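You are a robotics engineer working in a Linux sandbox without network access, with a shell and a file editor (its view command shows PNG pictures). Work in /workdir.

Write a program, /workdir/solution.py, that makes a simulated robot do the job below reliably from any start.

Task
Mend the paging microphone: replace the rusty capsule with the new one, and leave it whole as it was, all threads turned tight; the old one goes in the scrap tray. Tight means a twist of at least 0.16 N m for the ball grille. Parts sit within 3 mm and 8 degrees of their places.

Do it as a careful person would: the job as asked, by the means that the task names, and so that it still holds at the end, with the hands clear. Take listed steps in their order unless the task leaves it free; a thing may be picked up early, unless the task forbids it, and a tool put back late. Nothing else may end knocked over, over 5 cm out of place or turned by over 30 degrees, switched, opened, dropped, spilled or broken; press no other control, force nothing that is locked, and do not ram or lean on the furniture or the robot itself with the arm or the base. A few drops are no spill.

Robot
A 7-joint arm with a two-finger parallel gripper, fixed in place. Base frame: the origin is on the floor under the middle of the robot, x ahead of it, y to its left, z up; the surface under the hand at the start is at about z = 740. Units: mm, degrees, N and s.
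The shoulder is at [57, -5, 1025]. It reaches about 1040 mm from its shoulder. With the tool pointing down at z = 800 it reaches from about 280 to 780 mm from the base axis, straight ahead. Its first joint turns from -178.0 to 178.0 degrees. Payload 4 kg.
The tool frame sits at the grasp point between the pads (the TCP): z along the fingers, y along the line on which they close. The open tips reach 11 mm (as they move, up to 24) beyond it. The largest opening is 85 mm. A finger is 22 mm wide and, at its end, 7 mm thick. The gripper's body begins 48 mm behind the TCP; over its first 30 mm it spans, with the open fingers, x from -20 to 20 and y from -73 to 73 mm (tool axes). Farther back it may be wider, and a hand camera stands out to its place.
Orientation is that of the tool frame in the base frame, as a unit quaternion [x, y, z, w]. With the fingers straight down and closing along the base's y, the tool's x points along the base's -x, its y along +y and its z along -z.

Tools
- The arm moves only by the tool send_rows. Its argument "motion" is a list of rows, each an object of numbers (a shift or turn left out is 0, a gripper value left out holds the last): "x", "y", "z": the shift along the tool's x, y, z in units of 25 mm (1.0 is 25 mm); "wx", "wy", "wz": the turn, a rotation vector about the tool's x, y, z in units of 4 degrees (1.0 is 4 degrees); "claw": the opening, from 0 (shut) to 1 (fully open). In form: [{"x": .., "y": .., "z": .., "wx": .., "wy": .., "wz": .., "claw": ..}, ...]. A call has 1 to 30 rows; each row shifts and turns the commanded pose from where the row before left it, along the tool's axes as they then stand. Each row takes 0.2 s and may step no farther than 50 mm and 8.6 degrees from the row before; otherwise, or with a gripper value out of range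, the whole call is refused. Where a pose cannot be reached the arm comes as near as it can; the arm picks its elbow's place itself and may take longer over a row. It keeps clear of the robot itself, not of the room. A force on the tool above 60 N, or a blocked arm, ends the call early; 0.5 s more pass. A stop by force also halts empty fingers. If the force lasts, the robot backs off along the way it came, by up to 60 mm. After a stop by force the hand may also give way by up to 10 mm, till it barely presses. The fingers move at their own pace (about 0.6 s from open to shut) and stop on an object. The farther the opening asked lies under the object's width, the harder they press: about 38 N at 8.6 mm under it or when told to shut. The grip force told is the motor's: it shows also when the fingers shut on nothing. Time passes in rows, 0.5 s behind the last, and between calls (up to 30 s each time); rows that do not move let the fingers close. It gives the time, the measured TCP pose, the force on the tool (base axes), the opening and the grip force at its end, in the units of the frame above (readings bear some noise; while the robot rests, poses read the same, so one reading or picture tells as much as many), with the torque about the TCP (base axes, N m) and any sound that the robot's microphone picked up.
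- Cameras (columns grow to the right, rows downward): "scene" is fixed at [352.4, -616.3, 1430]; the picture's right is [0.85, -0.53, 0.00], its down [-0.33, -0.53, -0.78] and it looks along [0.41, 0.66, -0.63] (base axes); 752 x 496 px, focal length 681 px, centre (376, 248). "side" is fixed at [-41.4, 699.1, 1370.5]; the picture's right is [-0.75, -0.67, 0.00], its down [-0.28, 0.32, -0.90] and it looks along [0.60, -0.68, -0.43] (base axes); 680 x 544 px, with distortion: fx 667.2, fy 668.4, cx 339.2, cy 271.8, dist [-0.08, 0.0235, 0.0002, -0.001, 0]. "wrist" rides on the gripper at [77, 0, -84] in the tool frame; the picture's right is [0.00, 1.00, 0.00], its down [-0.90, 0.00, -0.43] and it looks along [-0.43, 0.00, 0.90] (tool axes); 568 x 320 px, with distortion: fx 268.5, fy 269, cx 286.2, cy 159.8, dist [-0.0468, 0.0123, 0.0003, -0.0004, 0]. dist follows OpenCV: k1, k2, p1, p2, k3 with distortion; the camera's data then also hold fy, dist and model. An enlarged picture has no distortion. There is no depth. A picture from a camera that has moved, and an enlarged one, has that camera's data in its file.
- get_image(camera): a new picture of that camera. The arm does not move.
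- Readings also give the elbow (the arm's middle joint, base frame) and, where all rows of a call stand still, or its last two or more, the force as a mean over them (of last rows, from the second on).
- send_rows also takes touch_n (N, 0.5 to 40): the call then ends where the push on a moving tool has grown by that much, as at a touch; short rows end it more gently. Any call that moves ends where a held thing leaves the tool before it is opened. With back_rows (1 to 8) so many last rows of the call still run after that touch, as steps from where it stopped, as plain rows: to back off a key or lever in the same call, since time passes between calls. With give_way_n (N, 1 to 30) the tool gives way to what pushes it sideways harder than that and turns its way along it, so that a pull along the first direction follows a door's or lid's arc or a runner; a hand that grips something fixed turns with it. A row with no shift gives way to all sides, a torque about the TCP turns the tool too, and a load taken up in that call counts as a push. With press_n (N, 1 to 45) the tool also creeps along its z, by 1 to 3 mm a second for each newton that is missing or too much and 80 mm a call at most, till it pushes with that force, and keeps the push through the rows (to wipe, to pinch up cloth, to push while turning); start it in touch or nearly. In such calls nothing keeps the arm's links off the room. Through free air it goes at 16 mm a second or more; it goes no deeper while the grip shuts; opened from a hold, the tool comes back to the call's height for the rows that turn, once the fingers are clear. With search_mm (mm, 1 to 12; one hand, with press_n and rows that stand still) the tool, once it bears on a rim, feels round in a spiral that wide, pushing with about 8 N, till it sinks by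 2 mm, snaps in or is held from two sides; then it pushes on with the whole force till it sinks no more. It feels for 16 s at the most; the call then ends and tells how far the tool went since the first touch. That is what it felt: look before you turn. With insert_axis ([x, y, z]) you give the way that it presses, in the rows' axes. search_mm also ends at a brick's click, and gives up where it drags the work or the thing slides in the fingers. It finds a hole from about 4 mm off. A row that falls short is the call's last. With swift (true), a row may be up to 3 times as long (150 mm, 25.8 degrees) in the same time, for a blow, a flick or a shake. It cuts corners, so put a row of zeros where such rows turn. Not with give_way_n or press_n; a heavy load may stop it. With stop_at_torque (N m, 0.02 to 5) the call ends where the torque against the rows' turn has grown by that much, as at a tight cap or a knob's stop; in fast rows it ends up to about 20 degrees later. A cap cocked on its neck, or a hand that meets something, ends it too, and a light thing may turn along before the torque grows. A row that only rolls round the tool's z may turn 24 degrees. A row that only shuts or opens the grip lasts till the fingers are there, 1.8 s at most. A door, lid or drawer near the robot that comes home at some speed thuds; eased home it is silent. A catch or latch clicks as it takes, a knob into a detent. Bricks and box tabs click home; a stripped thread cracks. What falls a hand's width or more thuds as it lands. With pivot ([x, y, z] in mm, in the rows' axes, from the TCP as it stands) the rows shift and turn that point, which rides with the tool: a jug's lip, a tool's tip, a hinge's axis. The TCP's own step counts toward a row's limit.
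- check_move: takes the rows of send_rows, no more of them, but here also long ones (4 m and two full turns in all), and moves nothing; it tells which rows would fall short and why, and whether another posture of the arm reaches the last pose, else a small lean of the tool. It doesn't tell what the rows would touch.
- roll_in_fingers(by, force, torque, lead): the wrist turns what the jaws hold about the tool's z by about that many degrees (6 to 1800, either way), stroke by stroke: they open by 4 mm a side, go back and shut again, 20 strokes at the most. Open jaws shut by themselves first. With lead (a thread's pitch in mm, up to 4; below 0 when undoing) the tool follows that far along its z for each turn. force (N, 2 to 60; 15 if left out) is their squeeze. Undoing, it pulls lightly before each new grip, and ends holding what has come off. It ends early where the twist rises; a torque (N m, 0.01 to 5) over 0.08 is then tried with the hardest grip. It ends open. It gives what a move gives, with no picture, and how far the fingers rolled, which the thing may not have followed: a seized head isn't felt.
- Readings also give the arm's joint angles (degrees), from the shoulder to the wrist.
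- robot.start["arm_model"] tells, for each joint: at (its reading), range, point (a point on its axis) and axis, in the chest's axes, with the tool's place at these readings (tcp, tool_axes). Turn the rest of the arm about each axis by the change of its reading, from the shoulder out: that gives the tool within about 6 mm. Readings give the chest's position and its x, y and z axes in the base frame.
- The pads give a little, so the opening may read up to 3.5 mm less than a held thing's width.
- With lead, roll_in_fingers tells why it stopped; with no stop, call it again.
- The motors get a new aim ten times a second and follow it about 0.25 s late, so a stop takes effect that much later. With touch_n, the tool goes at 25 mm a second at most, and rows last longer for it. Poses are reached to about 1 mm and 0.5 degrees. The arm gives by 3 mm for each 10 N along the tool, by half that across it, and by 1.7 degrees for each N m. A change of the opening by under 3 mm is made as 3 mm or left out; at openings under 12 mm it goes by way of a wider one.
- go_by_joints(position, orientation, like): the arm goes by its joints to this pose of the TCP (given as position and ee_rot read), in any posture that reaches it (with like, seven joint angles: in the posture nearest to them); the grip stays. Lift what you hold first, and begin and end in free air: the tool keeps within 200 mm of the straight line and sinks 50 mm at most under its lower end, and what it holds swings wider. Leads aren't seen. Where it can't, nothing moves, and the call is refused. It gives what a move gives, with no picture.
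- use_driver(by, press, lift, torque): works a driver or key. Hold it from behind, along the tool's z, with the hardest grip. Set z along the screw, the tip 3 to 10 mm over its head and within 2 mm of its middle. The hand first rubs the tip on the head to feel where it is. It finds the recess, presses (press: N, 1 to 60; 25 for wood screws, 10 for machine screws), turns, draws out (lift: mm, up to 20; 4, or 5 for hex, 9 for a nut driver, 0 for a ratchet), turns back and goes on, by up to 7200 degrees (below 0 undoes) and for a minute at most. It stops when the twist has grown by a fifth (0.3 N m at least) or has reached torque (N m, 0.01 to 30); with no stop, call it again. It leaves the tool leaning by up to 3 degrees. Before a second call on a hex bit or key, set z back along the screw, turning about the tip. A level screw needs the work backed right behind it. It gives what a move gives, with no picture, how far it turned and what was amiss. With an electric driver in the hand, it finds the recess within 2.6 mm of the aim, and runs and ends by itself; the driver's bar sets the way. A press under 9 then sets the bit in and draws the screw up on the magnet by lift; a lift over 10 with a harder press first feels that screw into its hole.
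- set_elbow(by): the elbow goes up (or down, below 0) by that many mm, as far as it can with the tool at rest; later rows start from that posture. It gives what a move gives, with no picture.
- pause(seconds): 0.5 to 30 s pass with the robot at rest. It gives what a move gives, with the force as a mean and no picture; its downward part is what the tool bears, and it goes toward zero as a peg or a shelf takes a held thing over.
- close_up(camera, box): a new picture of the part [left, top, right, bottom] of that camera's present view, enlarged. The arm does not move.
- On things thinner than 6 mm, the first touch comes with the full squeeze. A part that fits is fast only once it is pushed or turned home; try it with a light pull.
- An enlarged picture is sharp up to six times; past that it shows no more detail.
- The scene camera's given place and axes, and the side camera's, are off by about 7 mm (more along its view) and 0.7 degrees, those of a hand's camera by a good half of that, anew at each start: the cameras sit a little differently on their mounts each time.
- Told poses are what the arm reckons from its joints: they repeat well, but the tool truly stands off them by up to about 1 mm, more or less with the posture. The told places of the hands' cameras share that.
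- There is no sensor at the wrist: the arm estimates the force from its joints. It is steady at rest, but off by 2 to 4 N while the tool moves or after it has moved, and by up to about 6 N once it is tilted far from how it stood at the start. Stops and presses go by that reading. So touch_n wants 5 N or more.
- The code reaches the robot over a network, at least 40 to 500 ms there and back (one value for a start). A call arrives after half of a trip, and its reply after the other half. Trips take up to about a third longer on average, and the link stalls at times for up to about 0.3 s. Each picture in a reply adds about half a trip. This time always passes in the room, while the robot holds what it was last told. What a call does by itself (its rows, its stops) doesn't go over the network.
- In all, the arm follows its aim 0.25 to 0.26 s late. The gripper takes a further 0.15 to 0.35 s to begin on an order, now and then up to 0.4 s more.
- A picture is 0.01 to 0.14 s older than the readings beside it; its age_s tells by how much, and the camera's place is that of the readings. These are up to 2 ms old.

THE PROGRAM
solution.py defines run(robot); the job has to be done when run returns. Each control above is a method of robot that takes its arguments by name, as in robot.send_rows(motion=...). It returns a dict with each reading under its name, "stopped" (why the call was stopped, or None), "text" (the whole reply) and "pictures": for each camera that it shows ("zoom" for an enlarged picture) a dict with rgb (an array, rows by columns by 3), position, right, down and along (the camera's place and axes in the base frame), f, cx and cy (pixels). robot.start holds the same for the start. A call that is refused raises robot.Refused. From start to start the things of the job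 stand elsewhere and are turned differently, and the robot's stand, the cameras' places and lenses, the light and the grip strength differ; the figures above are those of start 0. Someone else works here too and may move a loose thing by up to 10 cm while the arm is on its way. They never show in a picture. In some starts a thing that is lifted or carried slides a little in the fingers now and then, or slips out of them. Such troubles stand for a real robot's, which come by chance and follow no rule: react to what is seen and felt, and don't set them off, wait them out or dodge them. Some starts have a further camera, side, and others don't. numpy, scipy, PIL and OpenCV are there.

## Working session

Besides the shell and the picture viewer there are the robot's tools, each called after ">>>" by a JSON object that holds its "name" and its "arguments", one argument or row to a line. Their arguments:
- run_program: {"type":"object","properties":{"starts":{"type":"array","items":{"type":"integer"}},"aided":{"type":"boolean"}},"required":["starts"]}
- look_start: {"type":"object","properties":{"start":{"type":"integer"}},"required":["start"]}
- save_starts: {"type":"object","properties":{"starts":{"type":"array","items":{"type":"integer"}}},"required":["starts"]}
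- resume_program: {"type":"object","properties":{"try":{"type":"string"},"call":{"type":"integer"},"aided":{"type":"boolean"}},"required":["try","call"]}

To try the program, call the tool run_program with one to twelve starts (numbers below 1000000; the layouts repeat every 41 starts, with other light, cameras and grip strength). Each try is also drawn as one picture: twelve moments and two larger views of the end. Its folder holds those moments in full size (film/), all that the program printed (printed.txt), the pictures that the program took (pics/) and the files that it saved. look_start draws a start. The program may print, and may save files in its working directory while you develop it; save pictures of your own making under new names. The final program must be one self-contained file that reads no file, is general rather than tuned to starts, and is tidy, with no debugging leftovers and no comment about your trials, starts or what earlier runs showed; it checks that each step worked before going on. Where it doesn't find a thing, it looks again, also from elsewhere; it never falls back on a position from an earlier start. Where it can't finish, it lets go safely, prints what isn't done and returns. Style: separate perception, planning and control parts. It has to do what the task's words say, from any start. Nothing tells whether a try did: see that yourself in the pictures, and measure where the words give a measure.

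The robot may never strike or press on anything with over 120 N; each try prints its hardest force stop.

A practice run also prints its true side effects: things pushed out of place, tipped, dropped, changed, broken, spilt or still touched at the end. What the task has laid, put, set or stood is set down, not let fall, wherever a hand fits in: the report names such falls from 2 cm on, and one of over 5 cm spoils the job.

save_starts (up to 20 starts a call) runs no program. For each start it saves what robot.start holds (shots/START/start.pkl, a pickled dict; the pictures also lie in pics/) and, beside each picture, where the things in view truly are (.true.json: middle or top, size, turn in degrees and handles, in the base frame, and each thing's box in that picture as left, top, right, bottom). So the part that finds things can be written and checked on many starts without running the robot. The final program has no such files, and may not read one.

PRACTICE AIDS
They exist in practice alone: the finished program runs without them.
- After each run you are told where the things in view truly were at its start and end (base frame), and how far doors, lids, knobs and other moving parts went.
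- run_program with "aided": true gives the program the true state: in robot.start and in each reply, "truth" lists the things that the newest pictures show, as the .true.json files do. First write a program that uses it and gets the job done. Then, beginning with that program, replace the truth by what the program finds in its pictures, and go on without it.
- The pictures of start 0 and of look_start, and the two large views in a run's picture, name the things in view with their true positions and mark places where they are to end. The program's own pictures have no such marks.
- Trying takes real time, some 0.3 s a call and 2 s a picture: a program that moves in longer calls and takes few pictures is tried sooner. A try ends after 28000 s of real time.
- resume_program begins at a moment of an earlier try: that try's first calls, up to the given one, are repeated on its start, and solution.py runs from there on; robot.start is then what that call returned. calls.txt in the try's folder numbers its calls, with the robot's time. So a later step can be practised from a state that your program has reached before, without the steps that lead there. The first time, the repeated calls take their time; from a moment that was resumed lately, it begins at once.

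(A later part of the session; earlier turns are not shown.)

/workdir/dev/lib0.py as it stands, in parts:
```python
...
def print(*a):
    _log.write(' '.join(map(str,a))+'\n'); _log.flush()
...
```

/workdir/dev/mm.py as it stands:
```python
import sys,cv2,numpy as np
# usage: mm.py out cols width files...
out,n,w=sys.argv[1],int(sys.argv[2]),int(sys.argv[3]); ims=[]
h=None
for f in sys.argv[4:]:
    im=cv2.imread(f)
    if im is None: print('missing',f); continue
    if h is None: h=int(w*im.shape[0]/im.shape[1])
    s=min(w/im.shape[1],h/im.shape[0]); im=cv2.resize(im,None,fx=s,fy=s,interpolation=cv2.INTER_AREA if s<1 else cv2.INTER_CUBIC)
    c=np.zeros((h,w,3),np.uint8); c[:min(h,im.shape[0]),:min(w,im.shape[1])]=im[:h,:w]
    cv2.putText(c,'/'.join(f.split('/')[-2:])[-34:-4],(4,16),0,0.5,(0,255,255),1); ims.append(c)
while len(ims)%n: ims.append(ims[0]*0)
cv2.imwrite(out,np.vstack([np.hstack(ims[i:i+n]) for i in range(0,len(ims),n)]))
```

View /workdir/dev/m.png

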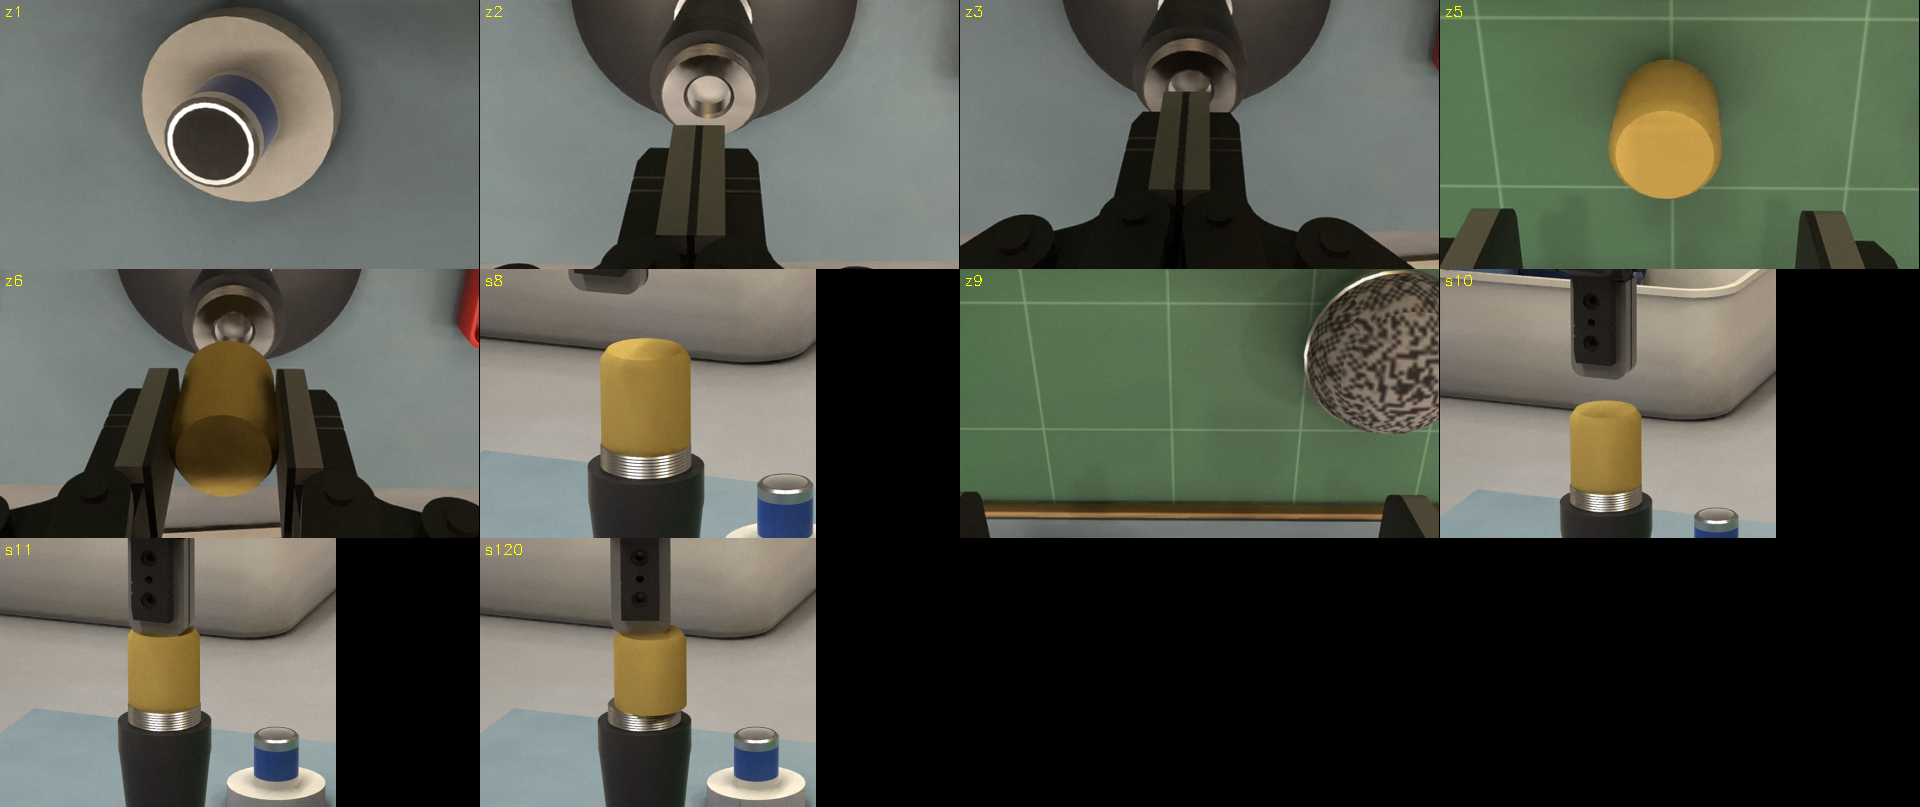

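```bash
cd /workdir
cat > dev/kin.py <<'E'
import numpy as np, pickle
from scipy.spatial.transform import Rotation as Rot
from scipy.optimize import least_squares
class Kin:
    def __init__(s,start):
        m=start['arm_model']; A=np.array(start['chest axes']).T; o=np.array(start['chest position'])
        s.q0=np.array(m['at']); s.pt=np.array(m['point'])@A.T+o; s.ax=np.array(m['axis'])@A.T; s.ax/=np.linalg.norm(s.ax,axis=1)[:,None]
        s.tcp=A@np.array(m['tcp'])+o; s.R=A@np.array(m['tool_axes']).T; s.rng=np.array(m['range'])
    def fk(s,q):
        R=np.eye(3); t=np.zeros(3); P=[]; Ax=[]
        Rs=Rot.from_rotvec(s.ax*np.radians(np.array(q)-s.q0)[:,None]).as_matrix()
        for i in range(7):
            P.append(R@s.pt[i]+t); Ax.append(R@s.ax[i])
            t=t+R@(s.pt[i]-Rs[i]@s.pt[i]); R=R@Rs[i]
        return R@s.tcp+t, R@s.R, np.array(P), np.array(Ax)
    def ik(s,p,R,like,w=0.02):
        def res(q):
            a,B,_,_=s.fk(q)
            return np.r_[a-p, 300*Rot.from_matrix(B@R.T).as_rotvec(), w*(q-like)]
        r=least_squares(res,np.clip(like,s.rng[:,0]+6,s.rng[:,1]-6),bounds=(s.rng[:,0]+5,s.rng[:,1]-5))
        return r.x, np.linalg.norm(r.fun[:6])
if __name__=='__main__':
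    k=Kin(pickle.load(open('shots/0/start.pkl','rb')))
    np.set_printoptions(precision=0,suppress=True,linewidth=200)
    print(k.fk([0,30,0,70,0,80,0])[:2])
    for mic in [(535,-70),(535,-220),(585,-270),(635,-120),(735,-70),(685,-220)]:
        print(mic)
        for hd in (-90,-75,-60,-45,-30,0,20,40):
            z=np.array([np.cos(np.radians(hd)),np.sin(np.radians(hd)),0]); x=np.array([0,0,1.]); R=np.c_[x,np.cross(z,x),z]
            p=np.r_[mic,863]-15*z
            best=None
            for j5 in (-90,90,0):
              for j6 in (-70,70):
                w=p-310*z
                like=np.array([np.degrees(np.arctan2(w[1],w[0])),60,0,100,j5,j6,0])
                q,e=k.ik(p,R,like)
                if e<1: 
                    c=np.abs(q[2])+0.3*abs(q[6])+0.3*abs(q[4])
                    if best is None or c<best[0]: best=(c,q)
            if best: print('  ',hd,best[1],'elbow',k.fk(best[1])[2][3])
E
python3 dev/kin.py
```

```text
(array([ 580.,    2., 1025.]), array([[ 1.,  0.,  0.],
       [ 0., -1.,  0.],
       [ 0., -0., -1.]]))
(535, -70)
   -90 [  28.   73.   -1.   81. -115. -102.   23.] elbow [ 420.  181. 1146.]
   -75 [  33.   70.    2.   98. -108.  -92.   12.] elbow [ 393.  212. 1170.]
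   -60 [ 38.  69.   5. 114. -96. -85.  -2.] elbow [ 373.  237. 1176.]
   -45 [ 33.  71.   1. 128. -79. -93. -19.] elbow [ 396.  215. 1159.]
   20 [-49.  75.  -2. 135.  70. -99.  29.] elbow [ 324. -309. 1135.]
   40 [-47.  69.   5. 117.  89. -95.   6.] elbow [ 325. -291. 1175.]
(535, -220)
   -90 [  14.   71.    3.   93. -104.  -91.   17.] elbow [ 446.   94. 1164.]
   -75 [  8.  69.  -7. 109. -85. -97.   2.] elbow [ 450.   49. 1174.]
   -60 [ 11.  70.  -0. 124. -71. -95. -13.] elbow [ 450.   68. 1168.]
   -45 [   2.   75.    1.  136.  -51. -110.  -24.] elbow [ 466.   12. 1133.]
   0 [ -55.   73.    1.  132.   58. -105.   21.] elbow [ 289. -331. 1146.]
   20 [-58.  69.   6. 115.  81. -96.   3.] elbow [ 262. -337. 1176.]
   40 [-64.  71.  -2.  93. 103. -92. -16.] elbow [ 232. -358. 1164.]
(585, -270)
   -90 [  8.  73.   5.  84. -98. -89.  24.] elbow [ 458.   54. 1151.]
   -75 [ -1.  70.  -9. 101. -76. -96.  10.] elbow [ 455.  -12. 1169.]
   -60 [ -0.  69.  -2. 116. -61. -94.  -4.] elbow [ 453.   -5. 1176.]
   -45 [  -9.   71.   -1.  127.  -38. -105.  -11.] elbow [ 453.  -64. 1161.]
   -30 [ -11.   74.   16.  133.  -16. -112.  -22.] elbow [ 458.  -80. 1136.]
   0 [-51.  70.   3. 121.  53. -99.   6.] elbow [ 304. -309. 1172.]
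   20 [-65.  70.  -7. 102.  83. -83.  -8.] elbow [ 224. -359. 1171.]
   40 [-61.  74.  -2.  78. 100. -94. -28.] elbow [ 252. -356. 1140.]
(635, -120)
   -90 [  20.   79.    0.   62. -106. -102.   37.] elbow [ 450.  134. 1107.]
   -75 [ 24.  73.   4.  84. -99. -90.  24.] elbow [ 429.  157. 1151.]
   -60 [ 26.  69.   8. 102. -85. -82.   8.] elbow [ 415.  171. 1172.]
   -45 [ 15.  69.  -3. 117. -62. -95.  -4.] elbow [ 441.   98. 1175.]
   -30 [   7.   71.   -1.  128.  -39. -106.  -11.] elbow [ 456.   41. 1160.]
   0 [ -23.   72.    3.  131.   26. -112.    8.] elbow [ 426. -165. 1152.]
   20 [-38.  69.   3. 118.  60. -96.   4.] elbow [ 366. -246. 1175.]
   40 [-49.  70.  -6.  97.  89. -84. -12.] elbow [ 314. -304. 1168.]
(735, -70)
   -75 [ 23.  82.   3.  53. -98. -94.  45.] elbow [ 444.  161. 1085.]
   -60 [ 26.  74.   7.  78. -88. -81.  28.] elbow [ 426.  174. 1139.]
   -45 [ 14.  71.  -8.  95. -61. -90.  16.] elbow [ 447.   91. 1164.]
   -30 [ 11.  69.  -2. 109. -42. -90.   3.] elbow [ 446.   71. 1177.]
   0 [-11.  69.   1. 117.  11. -96.   0.] elbow [ 445.  -79. 1175.]
   20 [-24.  69.   3. 108.  45. -90.  -5.] elbow [ 417. -163. 1177.]
   40 [-38.  72.  -8.  88.  79. -78. -18.] elbow [ 370. -253. 1154.]
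(685, -220)
   -90 [ 10.  81.   3.  55. -99. -95.  44.] elbow [ 470.   70. 1090.]
   -75 [ 13.  74.   7.  79. -90. -83.  27.] elbow [ 454.   89. 1141.]
   -60 [  2.  71.  -8.  97. -64. -91.  15.] elbow [ 456.    7. 1166.]
   -45 [ -0.  69.  -2. 111. -45. -91.   2.] elbow [ 452.   -7. 1177.]
   -30 [-10.  69.  -0. 119. -20. -98.  -3.] elbow [ 446.  -73. 1174.]
   0 [-34.  69.   3. 115.  35. -94.   0.] elbow [ 381. -226. 1177.]
   20 [-40.  70.   9.  98.  62. -92. -14.] elbow [ 360. -258. 1168.]
   40 [-51.  76.  -4.  73.  92. -87. -31.] elbow [ 312. -320. 1131.]
```

```bash
cd /workdir; cat > dev/lib1.py <<'E'
import numpy as np, cv2, pickle, time
from scipy.spatial.transform import Rotation as Rot
_log=open('log.txt','w')
def log(*a):
    _log.write(' '.join(map(str,a))+'\n'); _log.flush()
def down(h): return Rot.from_euler('z',h,degrees=True)*Rot.from_quat([1,0,0,0])
def azim(p): return np.degrees(np.arctan2(p[1],p[0]-60))
class Arm:
    def __init__(s,robot):
        s.r=robot; s.last=robot.start; s.sync(); s.fc=dict(robot.start.get('pictures',{})); s.truth=robot.start.get('truth')
        c=dict(robot.get_image(camera='wrist')['pictures']['wrist'])
        c['position']=s.R.inv().apply(c['position']-s.p)
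        for k in ('right','down','along'): c[k]=s.R.inv().apply(c[k])
        s.c0=c
    def sync(s): s.cp=s.p; s.cR=s.R
    @property
    def p(s): return np.array(s.last['position'],float)
    @property
    def R(s): return Rot.from_quat(s.last['ee_rot'])
    def do(s,name,**k):
        r=getattr(s.r,name)(**k)
        if 'position' in r: s.last=r
        kk={a:b for a,b in k.items() if a not in('motion','position','orientation','like')}
        extra=[l for l in r['text'].split('\n') if not l.startswith(('t:','position','ee_rot','force:','ft_torque','gripper_w','finger_f','joint ang','elbow','chest','joints allow','mean force','stopped'))]
        log(name,kk,'t',r.get('t'),'p',r.get('position'),'F',r.get('force'),'T',r.get('ft_torque'),'w',r.get('gripper_width'),r.get('finger_force'),'q',np.round(r.get('joint angles')).astype(int).tolist(),str(r.get('stopped') or '')[:90],*extra)
        if name!='send_rows' or r['stopped'] or 'press_n' in k: s.sync()
        return r
    def rows(s,p,R=None,claw=None,step=30,turn=8):
        p0,R0=s.cp,s.cR
        R=R0 if R is None else R
        d=np.array(p,float)-p0; rv=(R0.inv()*R).as_rotvec(degrees=True)
        n=max(1,int(np.ceil(max(np.linalg.norm(d)/step,np.linalg.norm(rv)/turn))))
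        out=[]
        for i in range(n):
            Ri=R0*Rot.from_rotvec(rv*i/n,degrees=True)
            row=dict(zip(['x','y','z','wx','wy','wz'],map(float,[*Ri.inv().apply(d/n)/25,*rv/n/4])))
            if claw is not None: row['claw']=float(claw/85)
            out.append(row)
        s.cp,s.cR=np.array(p,float),R
        return out
    def move(s,p,R=None,claw=None,step=30,turn=8,**k):
        rows=s.rows(p,R,claw,step,turn)
        while rows:
            r=s.do('send_rows',motion=rows[:30],**k); rows=rows[30:]
            if r['stopped']: break
        return r
    def roll(s,deg,step=23,**k):
        n=int(np.ceil(abs(deg)/step)); s.cR=s.cR*Rot.from_rotvec([0,0,deg],degrees=True)
        return s.do('send_rows',motion=[{'wz':deg/n/4}]*n,**k)
    def grip(s,mm): return s.do('send_rows',motion=[{'claw':mm/85}])
    def pic(s,name,cam='wrist',box=None):
        r=s.r.get_image(camera=cam) if box is None else s.r.close_up(camera=cam,box=[int(b) for b in box])
        pc=r['pictures'][cam if box is None else 'zoom']
        cv2.imwrite(name+'.png',pc['rgb'][:,:,::-1]); pickle.dump(dict(pic=pc,last={k:v for k,v in s.last.items() if k!='pictures'},truth=r.get('truth')),open(name+'.pkl','wb'))
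        if 'truth' in r: s.truth=r['truth']
        return pc
    def zoom(s,name,cam,P,half):
        if cam=='wrist':
            c=dict(s.c0); c['position']=s.R.apply(c['position'])+s.p
            for k in ('right','down','along'): c[k]=s.R.apply(c[k])
        else:
            if cam not in s.fc: s.fc[cam]=s.r.get_image(camera=cam)['pictures'][cam]
            c=s.fc[cam]
        d=np.array(P,float)-c['position']; z=d@c['along']
        u=c['cx']+c['f']*(d@c['right'])/z; v=c['cy']+c['f']*(d@c['down'])/z; h=half*c['f']/z
        H,W=c['rgb'].shape[:2]
        return s.pic(name,cam,[max(0,u-h),max(0,v-h),min(W,u+h),min(H,v+h)])
    def thing(s,name):
        for t in s.truth:
            if name in t['name'] and 'centre' in t: return t
    def at(s,name): return np.array(s.thing(name)['centre'])
    def show(s,name):
        t=s.thing(name)
        log('   truth',name,t and (t['centre'],t['yaw'],t['tilt'],'in hand',np.round(s.R.inv().apply(t['centre']-s.p),1).tolist()))
E
cat > dev/e6.py <<'E'
def run(robot):
    a=Arm(robot); g=a.at('grille'); c=a.at('new capsule'); az=azim(g); m=np.r_[g[:2],0]
    u=m/np.linalg.norm(m)
    a.do('go_by_joints',position=list(m-120*u+[0,0,1040]),orientation=list(down(az).as_quat()),like=[az,30,0,70,0,80,0])
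    a.pic('survey')
    a.move(m+[0,0,935],down(az))
    for i,d in enumerate((0,-90,-60,None,90,60)):
        if d is None: a.roll(150); continue
        if d: a.roll(d)
        a.pic(f'cal{i}'); a.zoom(f'calz{i}','wrist',m+[0,0,820],62)
        if i==0:
            a.zoom('hand_s','scene',a.p+[0,0,70],140);a.zoom('hand_d','side',a.p+[0,0,70],140)
            a.zoom('capz','wrist',c,40); a.show('new')
    a.move(m+[0,0,868])
    for k in range(7):
        a.grip(0); a.roll(-300)
        r=a.move(a.cp+[0,0,7],step=2,touch_n=6); a.zoom(f'un{k}','wrist',a.p,45); a.show('grille')
        if not r['stopped']: break
        a.grip(66); a.move(m+[0,0,868+0.8*(k+1)]); a.roll(300)
    def carry(name,to,z,tag):
        a.move(np.r_[a.cp[:2],z]); a.zoom(tag+'a','wrist',a.p+[0,0,-12],40); a.show(name)
        a.move(np.r_[to[:2],z],down(azim(to))); a.zoom(tag+'b','wrist',a.p+[0,0,-12],40); a.show(name)
        a.move(to+[0,0,15]); a.move(to-[0,0,10],step=5,touch_n=5); a.zoom(tag+'c','wrist',a.p+[0,0,-12],40); a.show(name)
    carry('grille',m+[-150,70,772],925,'g'); a.grip(85); a.move(np.r_[a.cp[:2],860]); a.zoom('gpark','wrist',m+[-150,70,764],60)
    a.move(np.r_[a.cp[:2],925]); a.move(m+[0,0,925],down(az),claw=50); a.zoom('foam','wrist',m+[0,0,855],35)
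    a.move(m+[0,0,875]); a.grip(22)
    carry('foam',m+[-150,-50,769],915,'f'); a.grip(50); a.move(np.r_[a.cp[:2],840]); a.zoom('fpark','wrist',m+[-150,-50,755],40)
    a.move(np.r_[a.cp[:2],925]); a.move(m+[0,0,925],down(az),claw=50); a.zoom('rusty','wrist',m+[0,0,855],35)
    a.move(m+[0,0,874]); a.grip(0)
    carry('rusty',m+[5,170,787],895,'r'); a.grip(45); a.move(np.r_[a.cp[:2],900]); a.pic('tray')
    a.move(m+[0,0,900],down(az),claw=85); a.zoom('socket','wrist',m+[0,0,846],35); a.pic('all'); a.pic('scene','scene'); a.show('new'); a.show('grille'); a.show('foam')
    if a.thing('new'): c=a.at('new')
    n=np.linalg.norm(c[:2]); p=np.r_[c[:2]*min(1,720/n),890]
    a.move(p,down(azim(p))); a.pic('cap0'); a.zoom('cap1','wrist',c,35); a.show('new')
    a.roll(-90); a.zoom('cap2','wrist',c,35); a.roll(180); a.zoom('cap3','wrist',c,35)
E
cat dev/lib1.py dev/e6.py > solution.py
```

```text
(no output)
```

>>> {"name": "run_program", "arguments": {
  "starts": [1,2,4,20,26,33],
  "aided": true
}}

```text
start 1: the program ran to its end; ended at 161 s after 99 calls; force stops 0; side effects: none; picture: runs/009_start1/film.png
truly, at the start (base frame, mm): new capsule middle [586.0, 16.0, 759.0], turned -128.0 degrees; ball grille middle [585.0, -70.0, 863.0], turned -90.0 degrees; scrap tray top [590.0, 100.0, 753.0], turned -90.0 degrees; scrap tray middle [590.0, 100.0, 760.0], turned -90.0 degrees
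truly, at the end (base frame, mm): foam liner middle [435.0, -120.0, 754.0], turned -99.0 degrees; new capsule middle [585.0, 16.0, 759.0], turned 132.0 degrees; ball grille middle [436.0, 1.0, 764.0], turned -107.0 degrees; rusty capsule middle [591.0, 99.0, 768.0], turned -72.0 degrees; scrap tray top [590.0, 100.0, 753.0], turned -90.0 degrees; paging microphone middle [586.0, -71.0, 797.0], turned -90.0 degrees; scrap tray middle [590.0, 100.0, 760.0], turned -90.0 degrees; microphone board middle [630.0, -70.0, 744.0], turned -90.0 degrees; capsule holder middle [590.0, -220.0, 754.0], turned -90.0 degrees; microphone leaflet middle [876.0, -107.0, 873.0], turned -89.0 degrees

start 2: the program ran to its end; ended at 129 s after 99 calls; force stops 0; side effects: none; picture: runs/009_start2/film.png
truly, at the start (base frame, mm): new capsule middle [649.0, -335.0, 759.0], turned 12.0 degrees; ball grille middle [635.0, -220.0, 863.0], turned -90.0 degrees; scrap tray top [640.0, -50.0, 753.0], turned -90.0 degrees; scrap tray middle [640.0, -50.0, 760.0], turned -90.0 degrees
truly, at the end (base frame, mm): foam liner middle [485.0, -270.0, 754.0], turned -102.0 degrees; new capsule middle [649.0, -334.0, 759.0], turned 85.0 degrees; ball grille middle [485.0, -147.0, 764.0], turned -124.0 degrees; rusty capsule middle [642.0, -49.0, 768.0], turned -74.0 degrees; scrap tray top [640.0, -50.0, 753.0], turned -90.0 degrees; capsule holder middle [640.0, -370.0, 754.0], turned -90.0 degrees; paging microphone middle [635.0, -219.0, 797.0], turned -90.0 degrees; microphone board middle [680.0, -220.0, 744.0], turned -90.0 degrees; scrap tray middle [640.0, -50.0, 760.0], turned -90.0 degrees; microphone leaflet middle [956.0, -229.0, 873.0], turned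 -90.0 degrees

start 4: the program ran to its end; ended at 137 s after 99 calls; force stops 0; side effects: none; picture: runs/009_start4/film.png
truly, at the start (base frame, mm): new capsule middle [690.0, -291.0, 759.0], turned -96.0 degrees; ball grille middle [685.0, -220.0, 863.0], turned -90.0 degrees; scrap tray top [690.0, -50.0, 753.0], turned -90.0 degrees; paging microphone middle [685.0, -220.0, 797.0], turned -90.0 degrees
truly, at the end (base frame, mm): foam liner middle [535.0, -270.0, 754.0], turned -101.0 degrees; new capsule middle [690.0, -291.0, 759.0], turned -96.0 degrees; ball grille middle [535.0, -147.0, 764.0], turned -122.0 degrees; rusty capsule middle [690.0, -49.0, 768.0], turned -75.0 degrees; scrap tray top [690.0, -49.0, 753.0], turned -90.0 degrees; paging microphone middle [685.0, -219.0, 797.0], turned -90.0 degrees; capsule holder middle [690.0, -369.0, 754.0], turned -90.0 degrees; microphone board middle [730.0, -219.0, 744.0], turned -90.0 degrees; scrap tray middle [690.0, -49.0, 760.0], turned -90.0 degrees; microphone leaflet middle [989.0, -200.0, 873.0], turned -83.0 degrees

start 20: the program ran to its end; ended at 131 s after 99 calls; force stops 0; side effects: none; picture: runs/009_start20/film.png
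truly, at the start (base frame, mm): new capsule middle [735.0, -155.0, 759.0], turned 66.0 degrees; ball grille middle [735.0, -70.0, 863.0], turned -90.0 degrees; scrap tray top [740.0, 100.0, 753.0], turned -90.0 degrees
truly, at the end (base frame, mm): foam liner middle [585.0, -120.0, 754.0], turned -96.0 degrees; new capsule middle [734.0, -155.0, 759.0], turned 161.0 degrees; ball grille middle [586.0, 0.0, 764.0], turned -113.0 degrees; rusty capsule middle [740.0, 101.0, 768.0], turned -76.0 degrees; scrap tray top [740.0, 100.0, 753.0], turned -90.0 degrees; paging microphone middle [735.0, -70.0, 797.0], turned -90.0 degrees; capsule holder middle [740.0, -220.0, 754.0], turned -90.0 degrees; microphone board middle [780.0, -70.0, 744.0], turned -90.0 degrees; scrap tray middle [740.0, 100.0, 760.0], turned -90.0 degrees; microphone leaflet middle [1054.0, -97.0, 873.0], turned -92.0 degrees

start 26: the program ran to its end; ended at 157 s after 99 calls; force stops 0; side effects: none; picture: runs/009_start26/film.png
truly, at the start (base frame, mm): new capsule middle [495.0, -123.0, 752.0], turned 167.0 degrees; ball grille middle [585.0, -120.0, 863.0], turned -90.0 degrees; scrap tray top [590.0, 50.0, 753.0], turned -90.0 degrees; scrap tray middle [590.0, 50.0, 760.0], turned -90.0 degrees
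truly, at the end (base frame, mm): foam liner middle [435.0, -170.0, 754.0], turned -113.0 degrees; new capsule middle [495.0, -124.0, 752.0], turned 172.0 degrees; ball grille middle [437.0, -51.0, 764.0], turned -113.0 degrees; rusty capsule middle [592.0, 49.0, 768.0], turned -72.0 degrees; scrap tray top [590.0, 50.0, 753.0], turned -90.0 degrees; paging microphone middle [586.0, -121.0, 797.0], turned -90.0 degrees; microphone board middle [630.0, -120.0, 744.0], turned -90.0 degrees; capsule holder middle [590.0, -270.0, 754.0], turned -90.0 degrees; scrap tray middle [590.0, 50.0, 760.0], turned -90.0 degrees; microphone leaflet middle [868.0, -144.0, 873.0], turned -89.0 degrees

start 33: the program ran to its end; ended at 148 s after 99 calls; force stops 0; side effects: none; picture: runs/009_start33/film.png
truly, at the start (base frame, mm): new capsule middle [686.0, -470.0, 755.0], turned -91.0 degrees; ball grille middle [685.0, -220.0, 863.0], turned -90.0 degrees; scrap tray top [690.0, -50.0, 753.0], turned -90.0 degrees
truly, at the end (base frame, mm): foam liner middle [535.0, -271.0, 754.0], turned -101.0 degrees; new capsule middle [685.0, -470.0, 755.0], turned -104.0 degrees; ball grille middle [533.0, -151.0, 764.0], turned -122.0 degrees; rusty capsule middle [691.0, -50.0, 768.0], turned -75.0 degrees; scrap tray top [690.0, -50.0, 753.0], turned -90.0 degrees; capsule holder middle [690.0, -370.0, 754.0], turned -90.0 degrees; paging microphone middle [685.0, -221.0, 797.0], turned -90.0 degrees; microphone board middle [730.0, -220.0, 744.0], turned -90.0 degrees; scrap tray middle [690.0, -50.0, 760.0], turned -90.0 degrees; microphone leaflet middle [992.0, -214.0, 873.0], turned -98.0 degrees
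```

```bash
cd /workdir; ls runs; cut -c1-260 runs/009*/log.txt | head -50
```

```text
003_start0
004_start5
005_start5
006_start5
007_start5
008_start5
009_start1
009_start2
009_start20
009_start26
009_start33
009_start4
go_by_joints {} t 8.9 p [466.1, -55.6, 1039.8] F [1.2, -0.5, 0.5] T [0.09, 0.21, 0.02] w 85.2 0.0 q [-21, 16, -18, 90, 5, 75, -4] 
send_rows {} t 11.4 p [585.8, -71.0, 935.3] F [-0.4, 0.7, 0.8] T [-0.45, -0.14, -0.06] w 85.2 0.1 q [-17, 36, -16, 78, 10, 67, -8] 
   truth new ([586.0, 16.0, 759.0], -128.0, 90, 'in hand', [-11.5, -86.9, 176.0])
send_rows {} t 16.2 p [585.0, -71.4, 936.1] F [-1.1, -0.2, 1.0] T [0.0, -0.27, 0.09] w 85.2 0.0 q [-41, 60, -82, 77, 60, 90, 49] 
send_rows {} t 19.2 p [584.8, -71.4, 935.7] F [0.6, 0.3, 0.5] T [-0.11, -0.02, 0.13] w 85.2 0.2 q [-41, 66, -92, 77, 67, 97, 105] 
send_rows {} t 23.0 p [585.3, -71.2, 935.6] F [-0.7, -0.3, 1.2] T [-0.13, -0.17, -0.01] w 85.2 0.1 q [5, 36, 22, 79, -13, 68, 10] 
send_rows {} t 25.0 p [585.6, -70.4, 936.0] F [0.1, 0.6, 0.2] T [-0.17, 0.03, 0.01] w 85.2 0.1 q [30, 58, 86, 80, -58, 91, -48] 
send_rows {} t 27.9 p [585.2, -70.7, 935.8] F [0.2, 0.7, 0.1] T [-0.18, -0.01, 0.0] w 85.2 0.1 q [30, 64, 96, 81, -65, 99, -104] 
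send_rows {} t 30.4 p [585.1, -70.8, 868.3] F [0.1, -0.1, 0.6] T [-0.17, 0.0, -0.06] w 85.2 0.1 q [30, 70, 92, 86, -70, 93, -101] 
send_rows {} t 32.8 p [584.1, -70.2, 869.0] F [-2.2, 2.4, 1.0] T [-0.33, -0.02, 0.1] w 51.2 38.6 q [31, 70, 92, 86, -70, 93, -101] 
send_rows {} t 37.9 p [584.5, -69.5, 869.7] F [-5.8, 5.5, 1.0] T [0.03, -0.37, 0.03] w 51.2 38.2 q [-40, 59, -69, 83, 55, 76, 111] 
send_rows {'touch_n': 6} t 39.6 p [584.5, -69.7, 869.7] F [-4.9, 3.1, 0.0] T [-0.03, -0.33, 0.08] w 51.2 38.9 q [-40, 59, -69, 83, 55, 76, 111] stopped in row 4: the force on the tool changed by as much as was asked; the commanded pos
   truth grille ([585.0, -70.0, 864.0], -148.0, 0, 'in hand', [-0.6, 0.0, 5.7])
send_rows {} t 42.4 p [584.7, -70.1, 870.0] F [-1.6, 0.2, 0.7] T [-0.2, -0.27, -0.09] w 66.8 0.1 q [-40, 58, -69, 83, 55, 76, 111] 
send_rows {} t 43.4 p [586.3, -71.3, 868.8] F [-1.1, -0.3, 1.0] T [-0.25, -0.13, -0.06] w 66.8 0.2 q [-40, 59, -68, 82, 55, 76, 111] 
send_rows {} t 48.6 p [585.6, -72.1, 868.7] F [-0.1, 0.6, 0.2] T [-0.22, 0.07, 0.05] w 66.8 0.0 q [28, 58, 74, 85, -56, 78, -109] 
send_rows {} t 50.7 p [585.0, -70.4, 869.1] F [-2.1, 2.6, 1.2] T [-0.14, -0.18, -0.05] w 50.8 38.4 q [28, 57, 73, 86, -55, 78, -109] 
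send_rows {} t 55.8 p [584.9, -70.2, 870.0] F [-3.6, 2.9, -0.9] T [-0.14, -0.26, -0.23] w 50.8 38.1 q [-38, 54, -60, 83, 48, 71, 115] 
send_rows {'touch_n': 6} t 57.5 p [585.0, -70.3, 870.0] F [-4.4, 2.6, -1.0] T [-0.32, -0.13, -0.26] w 50.8 38.1 q [-38, 54, -61, 83, 48, 71, 115] stopped in row 4: the force on the tool changed by as much as was asked; the commanded pos
   truth grille ([585.0, -71.0, 865.0], 154.0, 0, 'in hand', [-0.4, -0.6, 5.0])
send_rows {} t 60.3 p [585.3, -70.4, 870.2] F [0.1, 1.1, 0.2] T [-0.23, -0.01, -0.19] w 66.4 0.0 q [-38, 54, -61, 83, 48, 71, 115] 
send_rows {} t 61.3 p [585.8, -70.8, 869.8] F [0.8, 0.9, -0.2] T [-0.18, 0.0, -0.04] w 66.4 0.0 q [-37, 54, -60, 82, 48, 72, 115] 
send_rows {} t 67.2 p [585.4, -71.5, 869.2] F [0.7, 0.3, -0.2] T [-0.09, 0.13, -0.11] w 66.4 0.1 q [25, 51, 62, 85, -46, 71, -114] 
send_rows {} t 69.1 p [584.4, -71.1, 870.0] F [-3.4, 1.3, 3.1] T [-0.08, -0.16, -0.04] w 50.4 38.9 q [25, 51, 62, 85, -46, 71, -114] 
send_rows {} t 74.2 p [584.7, -70.0, 870.9] F [-1.9, 3.8, 4.7] T [0.09, 0.19, -0.14] w 50.4 38.2 q [-39, 57, -66, 83, 53, 74, 112] 
send_rows {'touch_n': 6} t 76.0 p [584.7, -70.1, 870.9] F [1.1, 2.9, 1.3] T [-0.1, 0.25, -0.07] w 50.4 37.6 q [-39, 57, -66, 83, 52, 74, 112] stopped in row 4: the force on the tool changed by as much as was asked; the commanded pos
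   truth grille ([585.0, -71.0, 866.0], 96.0, 0, 'in hand', [-0.8, -0.5, 4.9])
send_rows {} t 78.7 p [585.2, -70.8, 870.9] F [1.5, 0.4, 0.8] T [-0.28, 0.25, 0.02] w 66.0 0.0 q [-39, 57, -66, 82, 52, 74, 112] 
send_rows {} t 79.7 p [585.3, -70.9, 871.0] F [1.2, 0.1, 0.7] T [-0.25, 0.2, 0.01] w 66.0 0.0 q [-39, 57, -66, 82, 52, 74, 112] 
send_rows {} t 85.5 p [585.3, -70.5, 870.7] F [0.8, -1.0, 0.6] T [0.05, 0.06, 0.15] w 66.0 0.0 q [28, 56, 72, 86, -54, 77, -110] 
send_rows {} t 88.2 p [585.4, -70.7, 871.1] F [0.8, -0.9, 0.3] T [0.04, -0.01, 0.09] w 50.4 38.3 q [28, 56, 72, 85, -54, 77, -110] 
send_rows {} t 93.3 p [585.8, -70.7, 871.7] F [-1.5, 0.7, 2.5] T [-0.07, 0.05, -0.14] w 50.1 38.5 q [-39, 58, -67, 82, 54, 76, 111] 
send_rows {'touch_n': 6} t 95.0 p [585.5, -71.5, 877.7] F [-0.6, -0.2, -0.5] T [-0.24, 0.01, 0.1] w 50.1 38.4 q [-40, 57, -68, 82, 54, 76, 112] 
   truth grille ([585.0, -71.0, 872.0], 36.0, 0, 'in hand', [0.7, 0.1, 5.7])
send_rows {} t 96.8 p [585.7, -71.2, 925.5] F [-0.3, 0.5, -1.3] T [-0.34, -0.18, -0.22] w 50.1 38.5 q [-39, 54, -69, 78, 50, 81, 114] 
   truth grille ([586.0, -71.0, 921.0], 36.0, 0, 'in hand', [-0.1, 0.4, 4.5])
send_rows {} t 101.8 p [437.6, 1.4, 924.9] F [0.2, -1.2, -1.0] T [-0.04, -0.05, -0.09] w 50.1 39.0 q [-30, 23, -41, 108, 18, 55, -20] 
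   truth grille ([437.0, 1.0, 919.0], -107.0, 0, 'in hand', [-0.6, 0.4, 5.9])
send_rows {} t 104.2 p [435.9, 0.7, 787.0] F [1.2, 0.7, 1.0] T [-0.31, 0.1, 0.03] w 50.1 38.6 q [-21, 38, -29, 118, 34, 33, -33] 
send_rows {'touch_n': 5} t 106.1 p [436.4, 0.7, 769.2] F [-0.4, 0.9, 1.5] T [-0.28, -0.09, 0.11] w 50.1 38.9 q [-19, 40, -26, 119, 35, 30, -34] stopped in row 5: the force on the tool changed by as much as was asked; the commanded pos
   truth grille ([436.0, 1.0, 764.0], -107.0, 0, 'in hand', [-0.4, -0.3, 5.2])
send_rows {} t 108.1 p [436.5, 0.7, 769.2] F [0.1, 1.0, 0.8] T [-0.27, -0.08, 0.1] w 84.8 0.1 q [-19, 40, -26, 119, 35, 30, -34] 
send_rows {} t 109.7 p [436.7, 0.8, 861.0] F [0.9, -0.1, -0.8] T [0.04, 0.18, -0.06] w 84.8 0.0 q [-26, 29, -36, 114, 24, 44, -25] 
send_rows {} t 111.7 p [436.9, 0.1, 925.8] F [1.4, 0.5, 0.2] T [-0.33, -0.06, -0.21] w 84.8 0.0 q [-31, 23, -42, 109, 19, 55, -20] 
send_rows {} t 113.8 p [584.6, -70.6, 924.8] F [-0.4, 1.7, 1.7] T [-0.29, -0.25, 0.1] w 50.1 0.0 q [-27, 40, -34, 78, 23, 68, -17] 
send_rows {} t 115.6 p [584.8, -70.8, 875.0] F [-0.2, 0.0, 0.5] T [-0.17, -0.2, -0.17] w 50.1 0.1 q [-26, 43, -32, 83, 25, 61, -19] 
send_rows {} t 117.5 p [584.5, -70.8, 875.0] F [0.2, -0.5, 0.3] T [0.01, -0.11, -0.08] w 26.8 23.1 q [-26, 43, -32, 83, 25, 61, -19] 
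send_rows {} t 118.7 p [585.0, -70.9, 915.3] F [-0.1, -0.5, -0.6] T [0.04, -0.19, -0.11] w 26.8 22.7 q [-26, 41, -33, 79, 23, 67, -17] 
   truth foam ([586.0, -71.0, 901.0], -89.0, 0, 'in hand', [1.0, -0.0, 14.3])
send_rows {} t 121.3 p [434.4, -120.5, 915.3] F [0.0, -0.2, 0.9] T [0.01, -0.14, 0.01] w 26.8 22.7 q [-44, 24, -35, 107, 17, 53, -17] 
```

```bash
cd /workdir; for s in 1 2 4 20 26 33; do echo == $s; grep truth runs/009_start$s/log.txt | sed -e 's/.*truth //' -e "s/(\[.*\], \(.*\), \(.*\), 'in hand',/ \2/" | tr '\n' ' ' | tr -d '[],'; echo; grep -o " w [0-9.]* [0-9.]*" runs/009_start$s/log.txt | awk '$3>5{printf "%s/%d ",$2,$3}'; echo; grep -o "heard.*" runs/009_start$s/log.txt; done; python3 dev/mm.py dev/m.png 4 480 runs/009_start{1,2,4,20,26,33}/{cap0,cap1}.png runs/009_start1/{survey,calz0,calz1,socket}.png runs/009_start2/{ga,fa,ra,gpark}.png
```

```text
== 1
new  90 -11.5 -86.9 176.0) grille  0 -0.6 0.0 5.7) grille  0 -0.4 -0.6 5.0) grille  0 -0.8 -0.5 4.9) grille  0 0.7 0.1 5.7) grille  0 -0.1 0.4 4.5) grille  0 -0.6 0.4 5.9) grille  0 -0.4 -0.3 5.2) foam  0 1.0 -0.0 14.3) foam  0 0.6 0.3 15.3) foam  0 0.8 0.1 14.0) rusty  0 -0.2 0.2 19.2) rusty  0 -0.5 0.2 18.1) rusty  0 -0.2 0.3 18.8) new  90 -12.4 -84.5 141.5) grille  0 -158.2 -50.3 135.5) foam  0 -143.6 69.8 145.1) new  90 0.2 0.2 130.3) 
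51.2/38 51.2/38 51.2/38 50.8/38 50.8/38 50.8/38 50.4/38 50.4/38 50.4/37 50.4/38 50.1/38 50.1/38 50.1/38 50.1/39 50.1/38 50.1/38 26.8/23 26.8/22 26.8/22 26.8/22 26.8/22 19.6/38 19.6/39 19.6/38 19.6/38 19.6/38 
heard: pop
== 2
new  90 53.0 101.9 177.3) grille  0 0.6 0.5 5.3) grille  0 0.8 0.4 4.6) grille  0 0.8 0.2 4.6) grille  0 0.5 0.7 5.1) grille  0 0.4 0.9 5.2) grille  1 -0.5 -0.4 5.6) grille  0 -0.1 -1.2 5.3) foam  0 1.0 -1.2 14.9) foam  0 0.7 -1.1 14.9) foam  0 1.0 -0.6 14.7) rusty  0 -0.2 -1.0 19.6) rusty  0 -0.5 -0.9 19.1) rusty  0 -0.8 -1.3 19.8) new  90 54.7 101.4 139.0) grille  0 -165.6 -14.1 135.3) foam  0 -121.3 100.7 144.3) new  90 10.5 -0.2 130.2) 
50.9/26 50.2/25 50.2/25 50.2/28 50.2/28 50.2/27 50.2/27 50.2/27 50.2/28 50.2/27 50.2/27 50.2/28 50.2/27 50.2/28 50.2/27 50.2/27 26.2/13 26.2/14 26.2/13 26.2/14 26.2/13 20.1/27 20.1/27 20.1/27 20.1/27 20.1/27 
heard: pop
== 4
new  90 28.5 67.3 175.3) grille  0 1.0 0.5 5.4) grille  0 1.3 0.5 5.3) grille  0 0.5 0.2 5.1) grille  0 0.3 0.2 4.9) grille  0 0.8 -0.1 4.5) grille  1 0.3 -0.9 5.3) grille  0 -0.5 -0.6 5.3) foam  0 0.3 -0.8 13.5) foam  0 -1.7 -0.8 13.7) foam  0 -0.7 -1.1 12.8) rusty  0 -0.2 -0.5 17.8) rusty  0 -1.2 -1.3 18.2) rusty  0 -0.9 -0.8 18.8) new  90 27.6 66.1 139.4) grille  0 -166.0 -19.2 135.1) foam  0 -125.7 97.1 144.4) new  90 28.0 -0.1 130.3) 
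50.7/32 50.0/31 50.0/30 50.0/33 50.0/33 50.0/32 50.0/32 50.0/32 50.0/32 50.0/32 50.0/32 50.0/32 50.0/32 50.0/32 50.0/32 50.0/32 26.5/13 26.5/13 26.5/13 26.5/12 26.5/12 20.1/32 20.1/33 20.1/33 20.1/32 20.1/33 
heard: pop
== 20
new  90 8.7 84.1 176.7) grille  0 -0.5 0.1 5.1) grille  0 0.3 0.1 4.8) grille  0 -0.4 0.0 5.2) grille  0 0.5 -0.2 3.6) grille  0 0.4 0.6 5.0) grille  0 0.6 0.1 4.7) grille  0 0.6 -0.5 4.7) foam  1 0.5 -0.2 12.6) foam  1 0.6 -0.4 13.2) foam  0 0.5 -0.0 12.5) rusty  0 0.9 -0.5 17.5) rusty  0 1.0 -0.9 19.1) rusty  0 0.3 -0.8 19.5) new  90 6.9 86.3 140.1) grille  0 -155.3 -53.8 135.3) foam  0 -144.8 65.7 144.9) new  90 30.3 0.2 131.4) 
51.3/32 51.3/32 51.3/32 51.3/33 51.3/32 51.3/33 51.3/32 51.3/32 51.3/33 51.3/32 51.3/32 51.3/32 51.3/32 51.3/32 51.3/33 51.3/32 27.0/14 27.0/14 27.0/14 27.0/13 27.0/13 20.1/33 20.1/32 20.1/32 20.1/33 20.1/33 
heard: pop
heard: pop
== 26
new  64 -86.5 23.1 183.0) grille  0 -1.1 -0.1 5.3) grille  0 0.0 -0.1 5.3) grille  0 -1.2 -0.1 4.9) grille  0 -0.5 -0.1 4.5) grille  0 -1.1 0.2 5.2) grille  1 0.3 0.3 3.4) grille  0 0.5 0.7 4.6) foam  0 2.0 -0.3 15.1) foam  0 1.8 0.3 15.0) foam  0 1.4 0.1 13.8) rusty  0 0.7 0.6 19.4) rusty  0 1.1 0.2 20.3) rusty  0 0.8 0.4 20.2) new  64 -87.8 22.8 147.1) grille  0 -160.4 -35.6 134.9) foam  0 -136.2 80.9 144.7) new  64 -1.0 -1.2 137.8) 
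50.5/33 50.0/32 50.0/31 50.0/33 50.0/33 50.0/33 50.0/34 50.0/33 50.0/33 50.0/33 50.0/33 50.0/34 50.0/33 50.0/34 50.0/33 50.0/34 26.8/14 26.8/14 26.8/14 26.8/14 26.8/14 19.5/33 19.5/33 19.5/33 19.5/34 19.5/34 
heard: pop
== 33
new  116 85.8 235.0 179.0) grille  0 -1.3 -0.5 5.4) grille  0 -0.3 -0.4 5.0) grille  0 -0.1 -0.9 5.7) grille  0 -0.8 -0.6 5.6) grille  0 -1.3 -0.2 4.8) grille  0 -0.1 1.1 5.7) grille  0 -0.6 -0.0 5.4) foam  0 0.1 0.2 13.9) foam  0 0.6 0.4 14.6) foam  0 0.3 1.0 14.0) rusty  0 0.9 0.0 19.3) rusty  0 0.2 -0.8 19.9) rusty  0 1.1 0.5 19.6) new  115 81.0 237.1 143.9) grille  0 -167.1 -14.6 136.1) foam  0 -125.9 98.2 145.6) new  115 110.0 -3.3 134.4) 
50.8/34 50.0/32 50.0/31 50.0/33 50.0/33 50.0/33 50.0/33 50.0/33 50.0/33 50.0/33 50.0/34 50.0/33 50.0/33 50.0/33 50.0/33 50.0/33 26.4/13 26.4/13 26.4/13 26.4/13 26.4/13 20.0/33 20.0/33 20.0/34 20.0/34 20.0/33 
heard: pop
heard: snap
heard: pop
```

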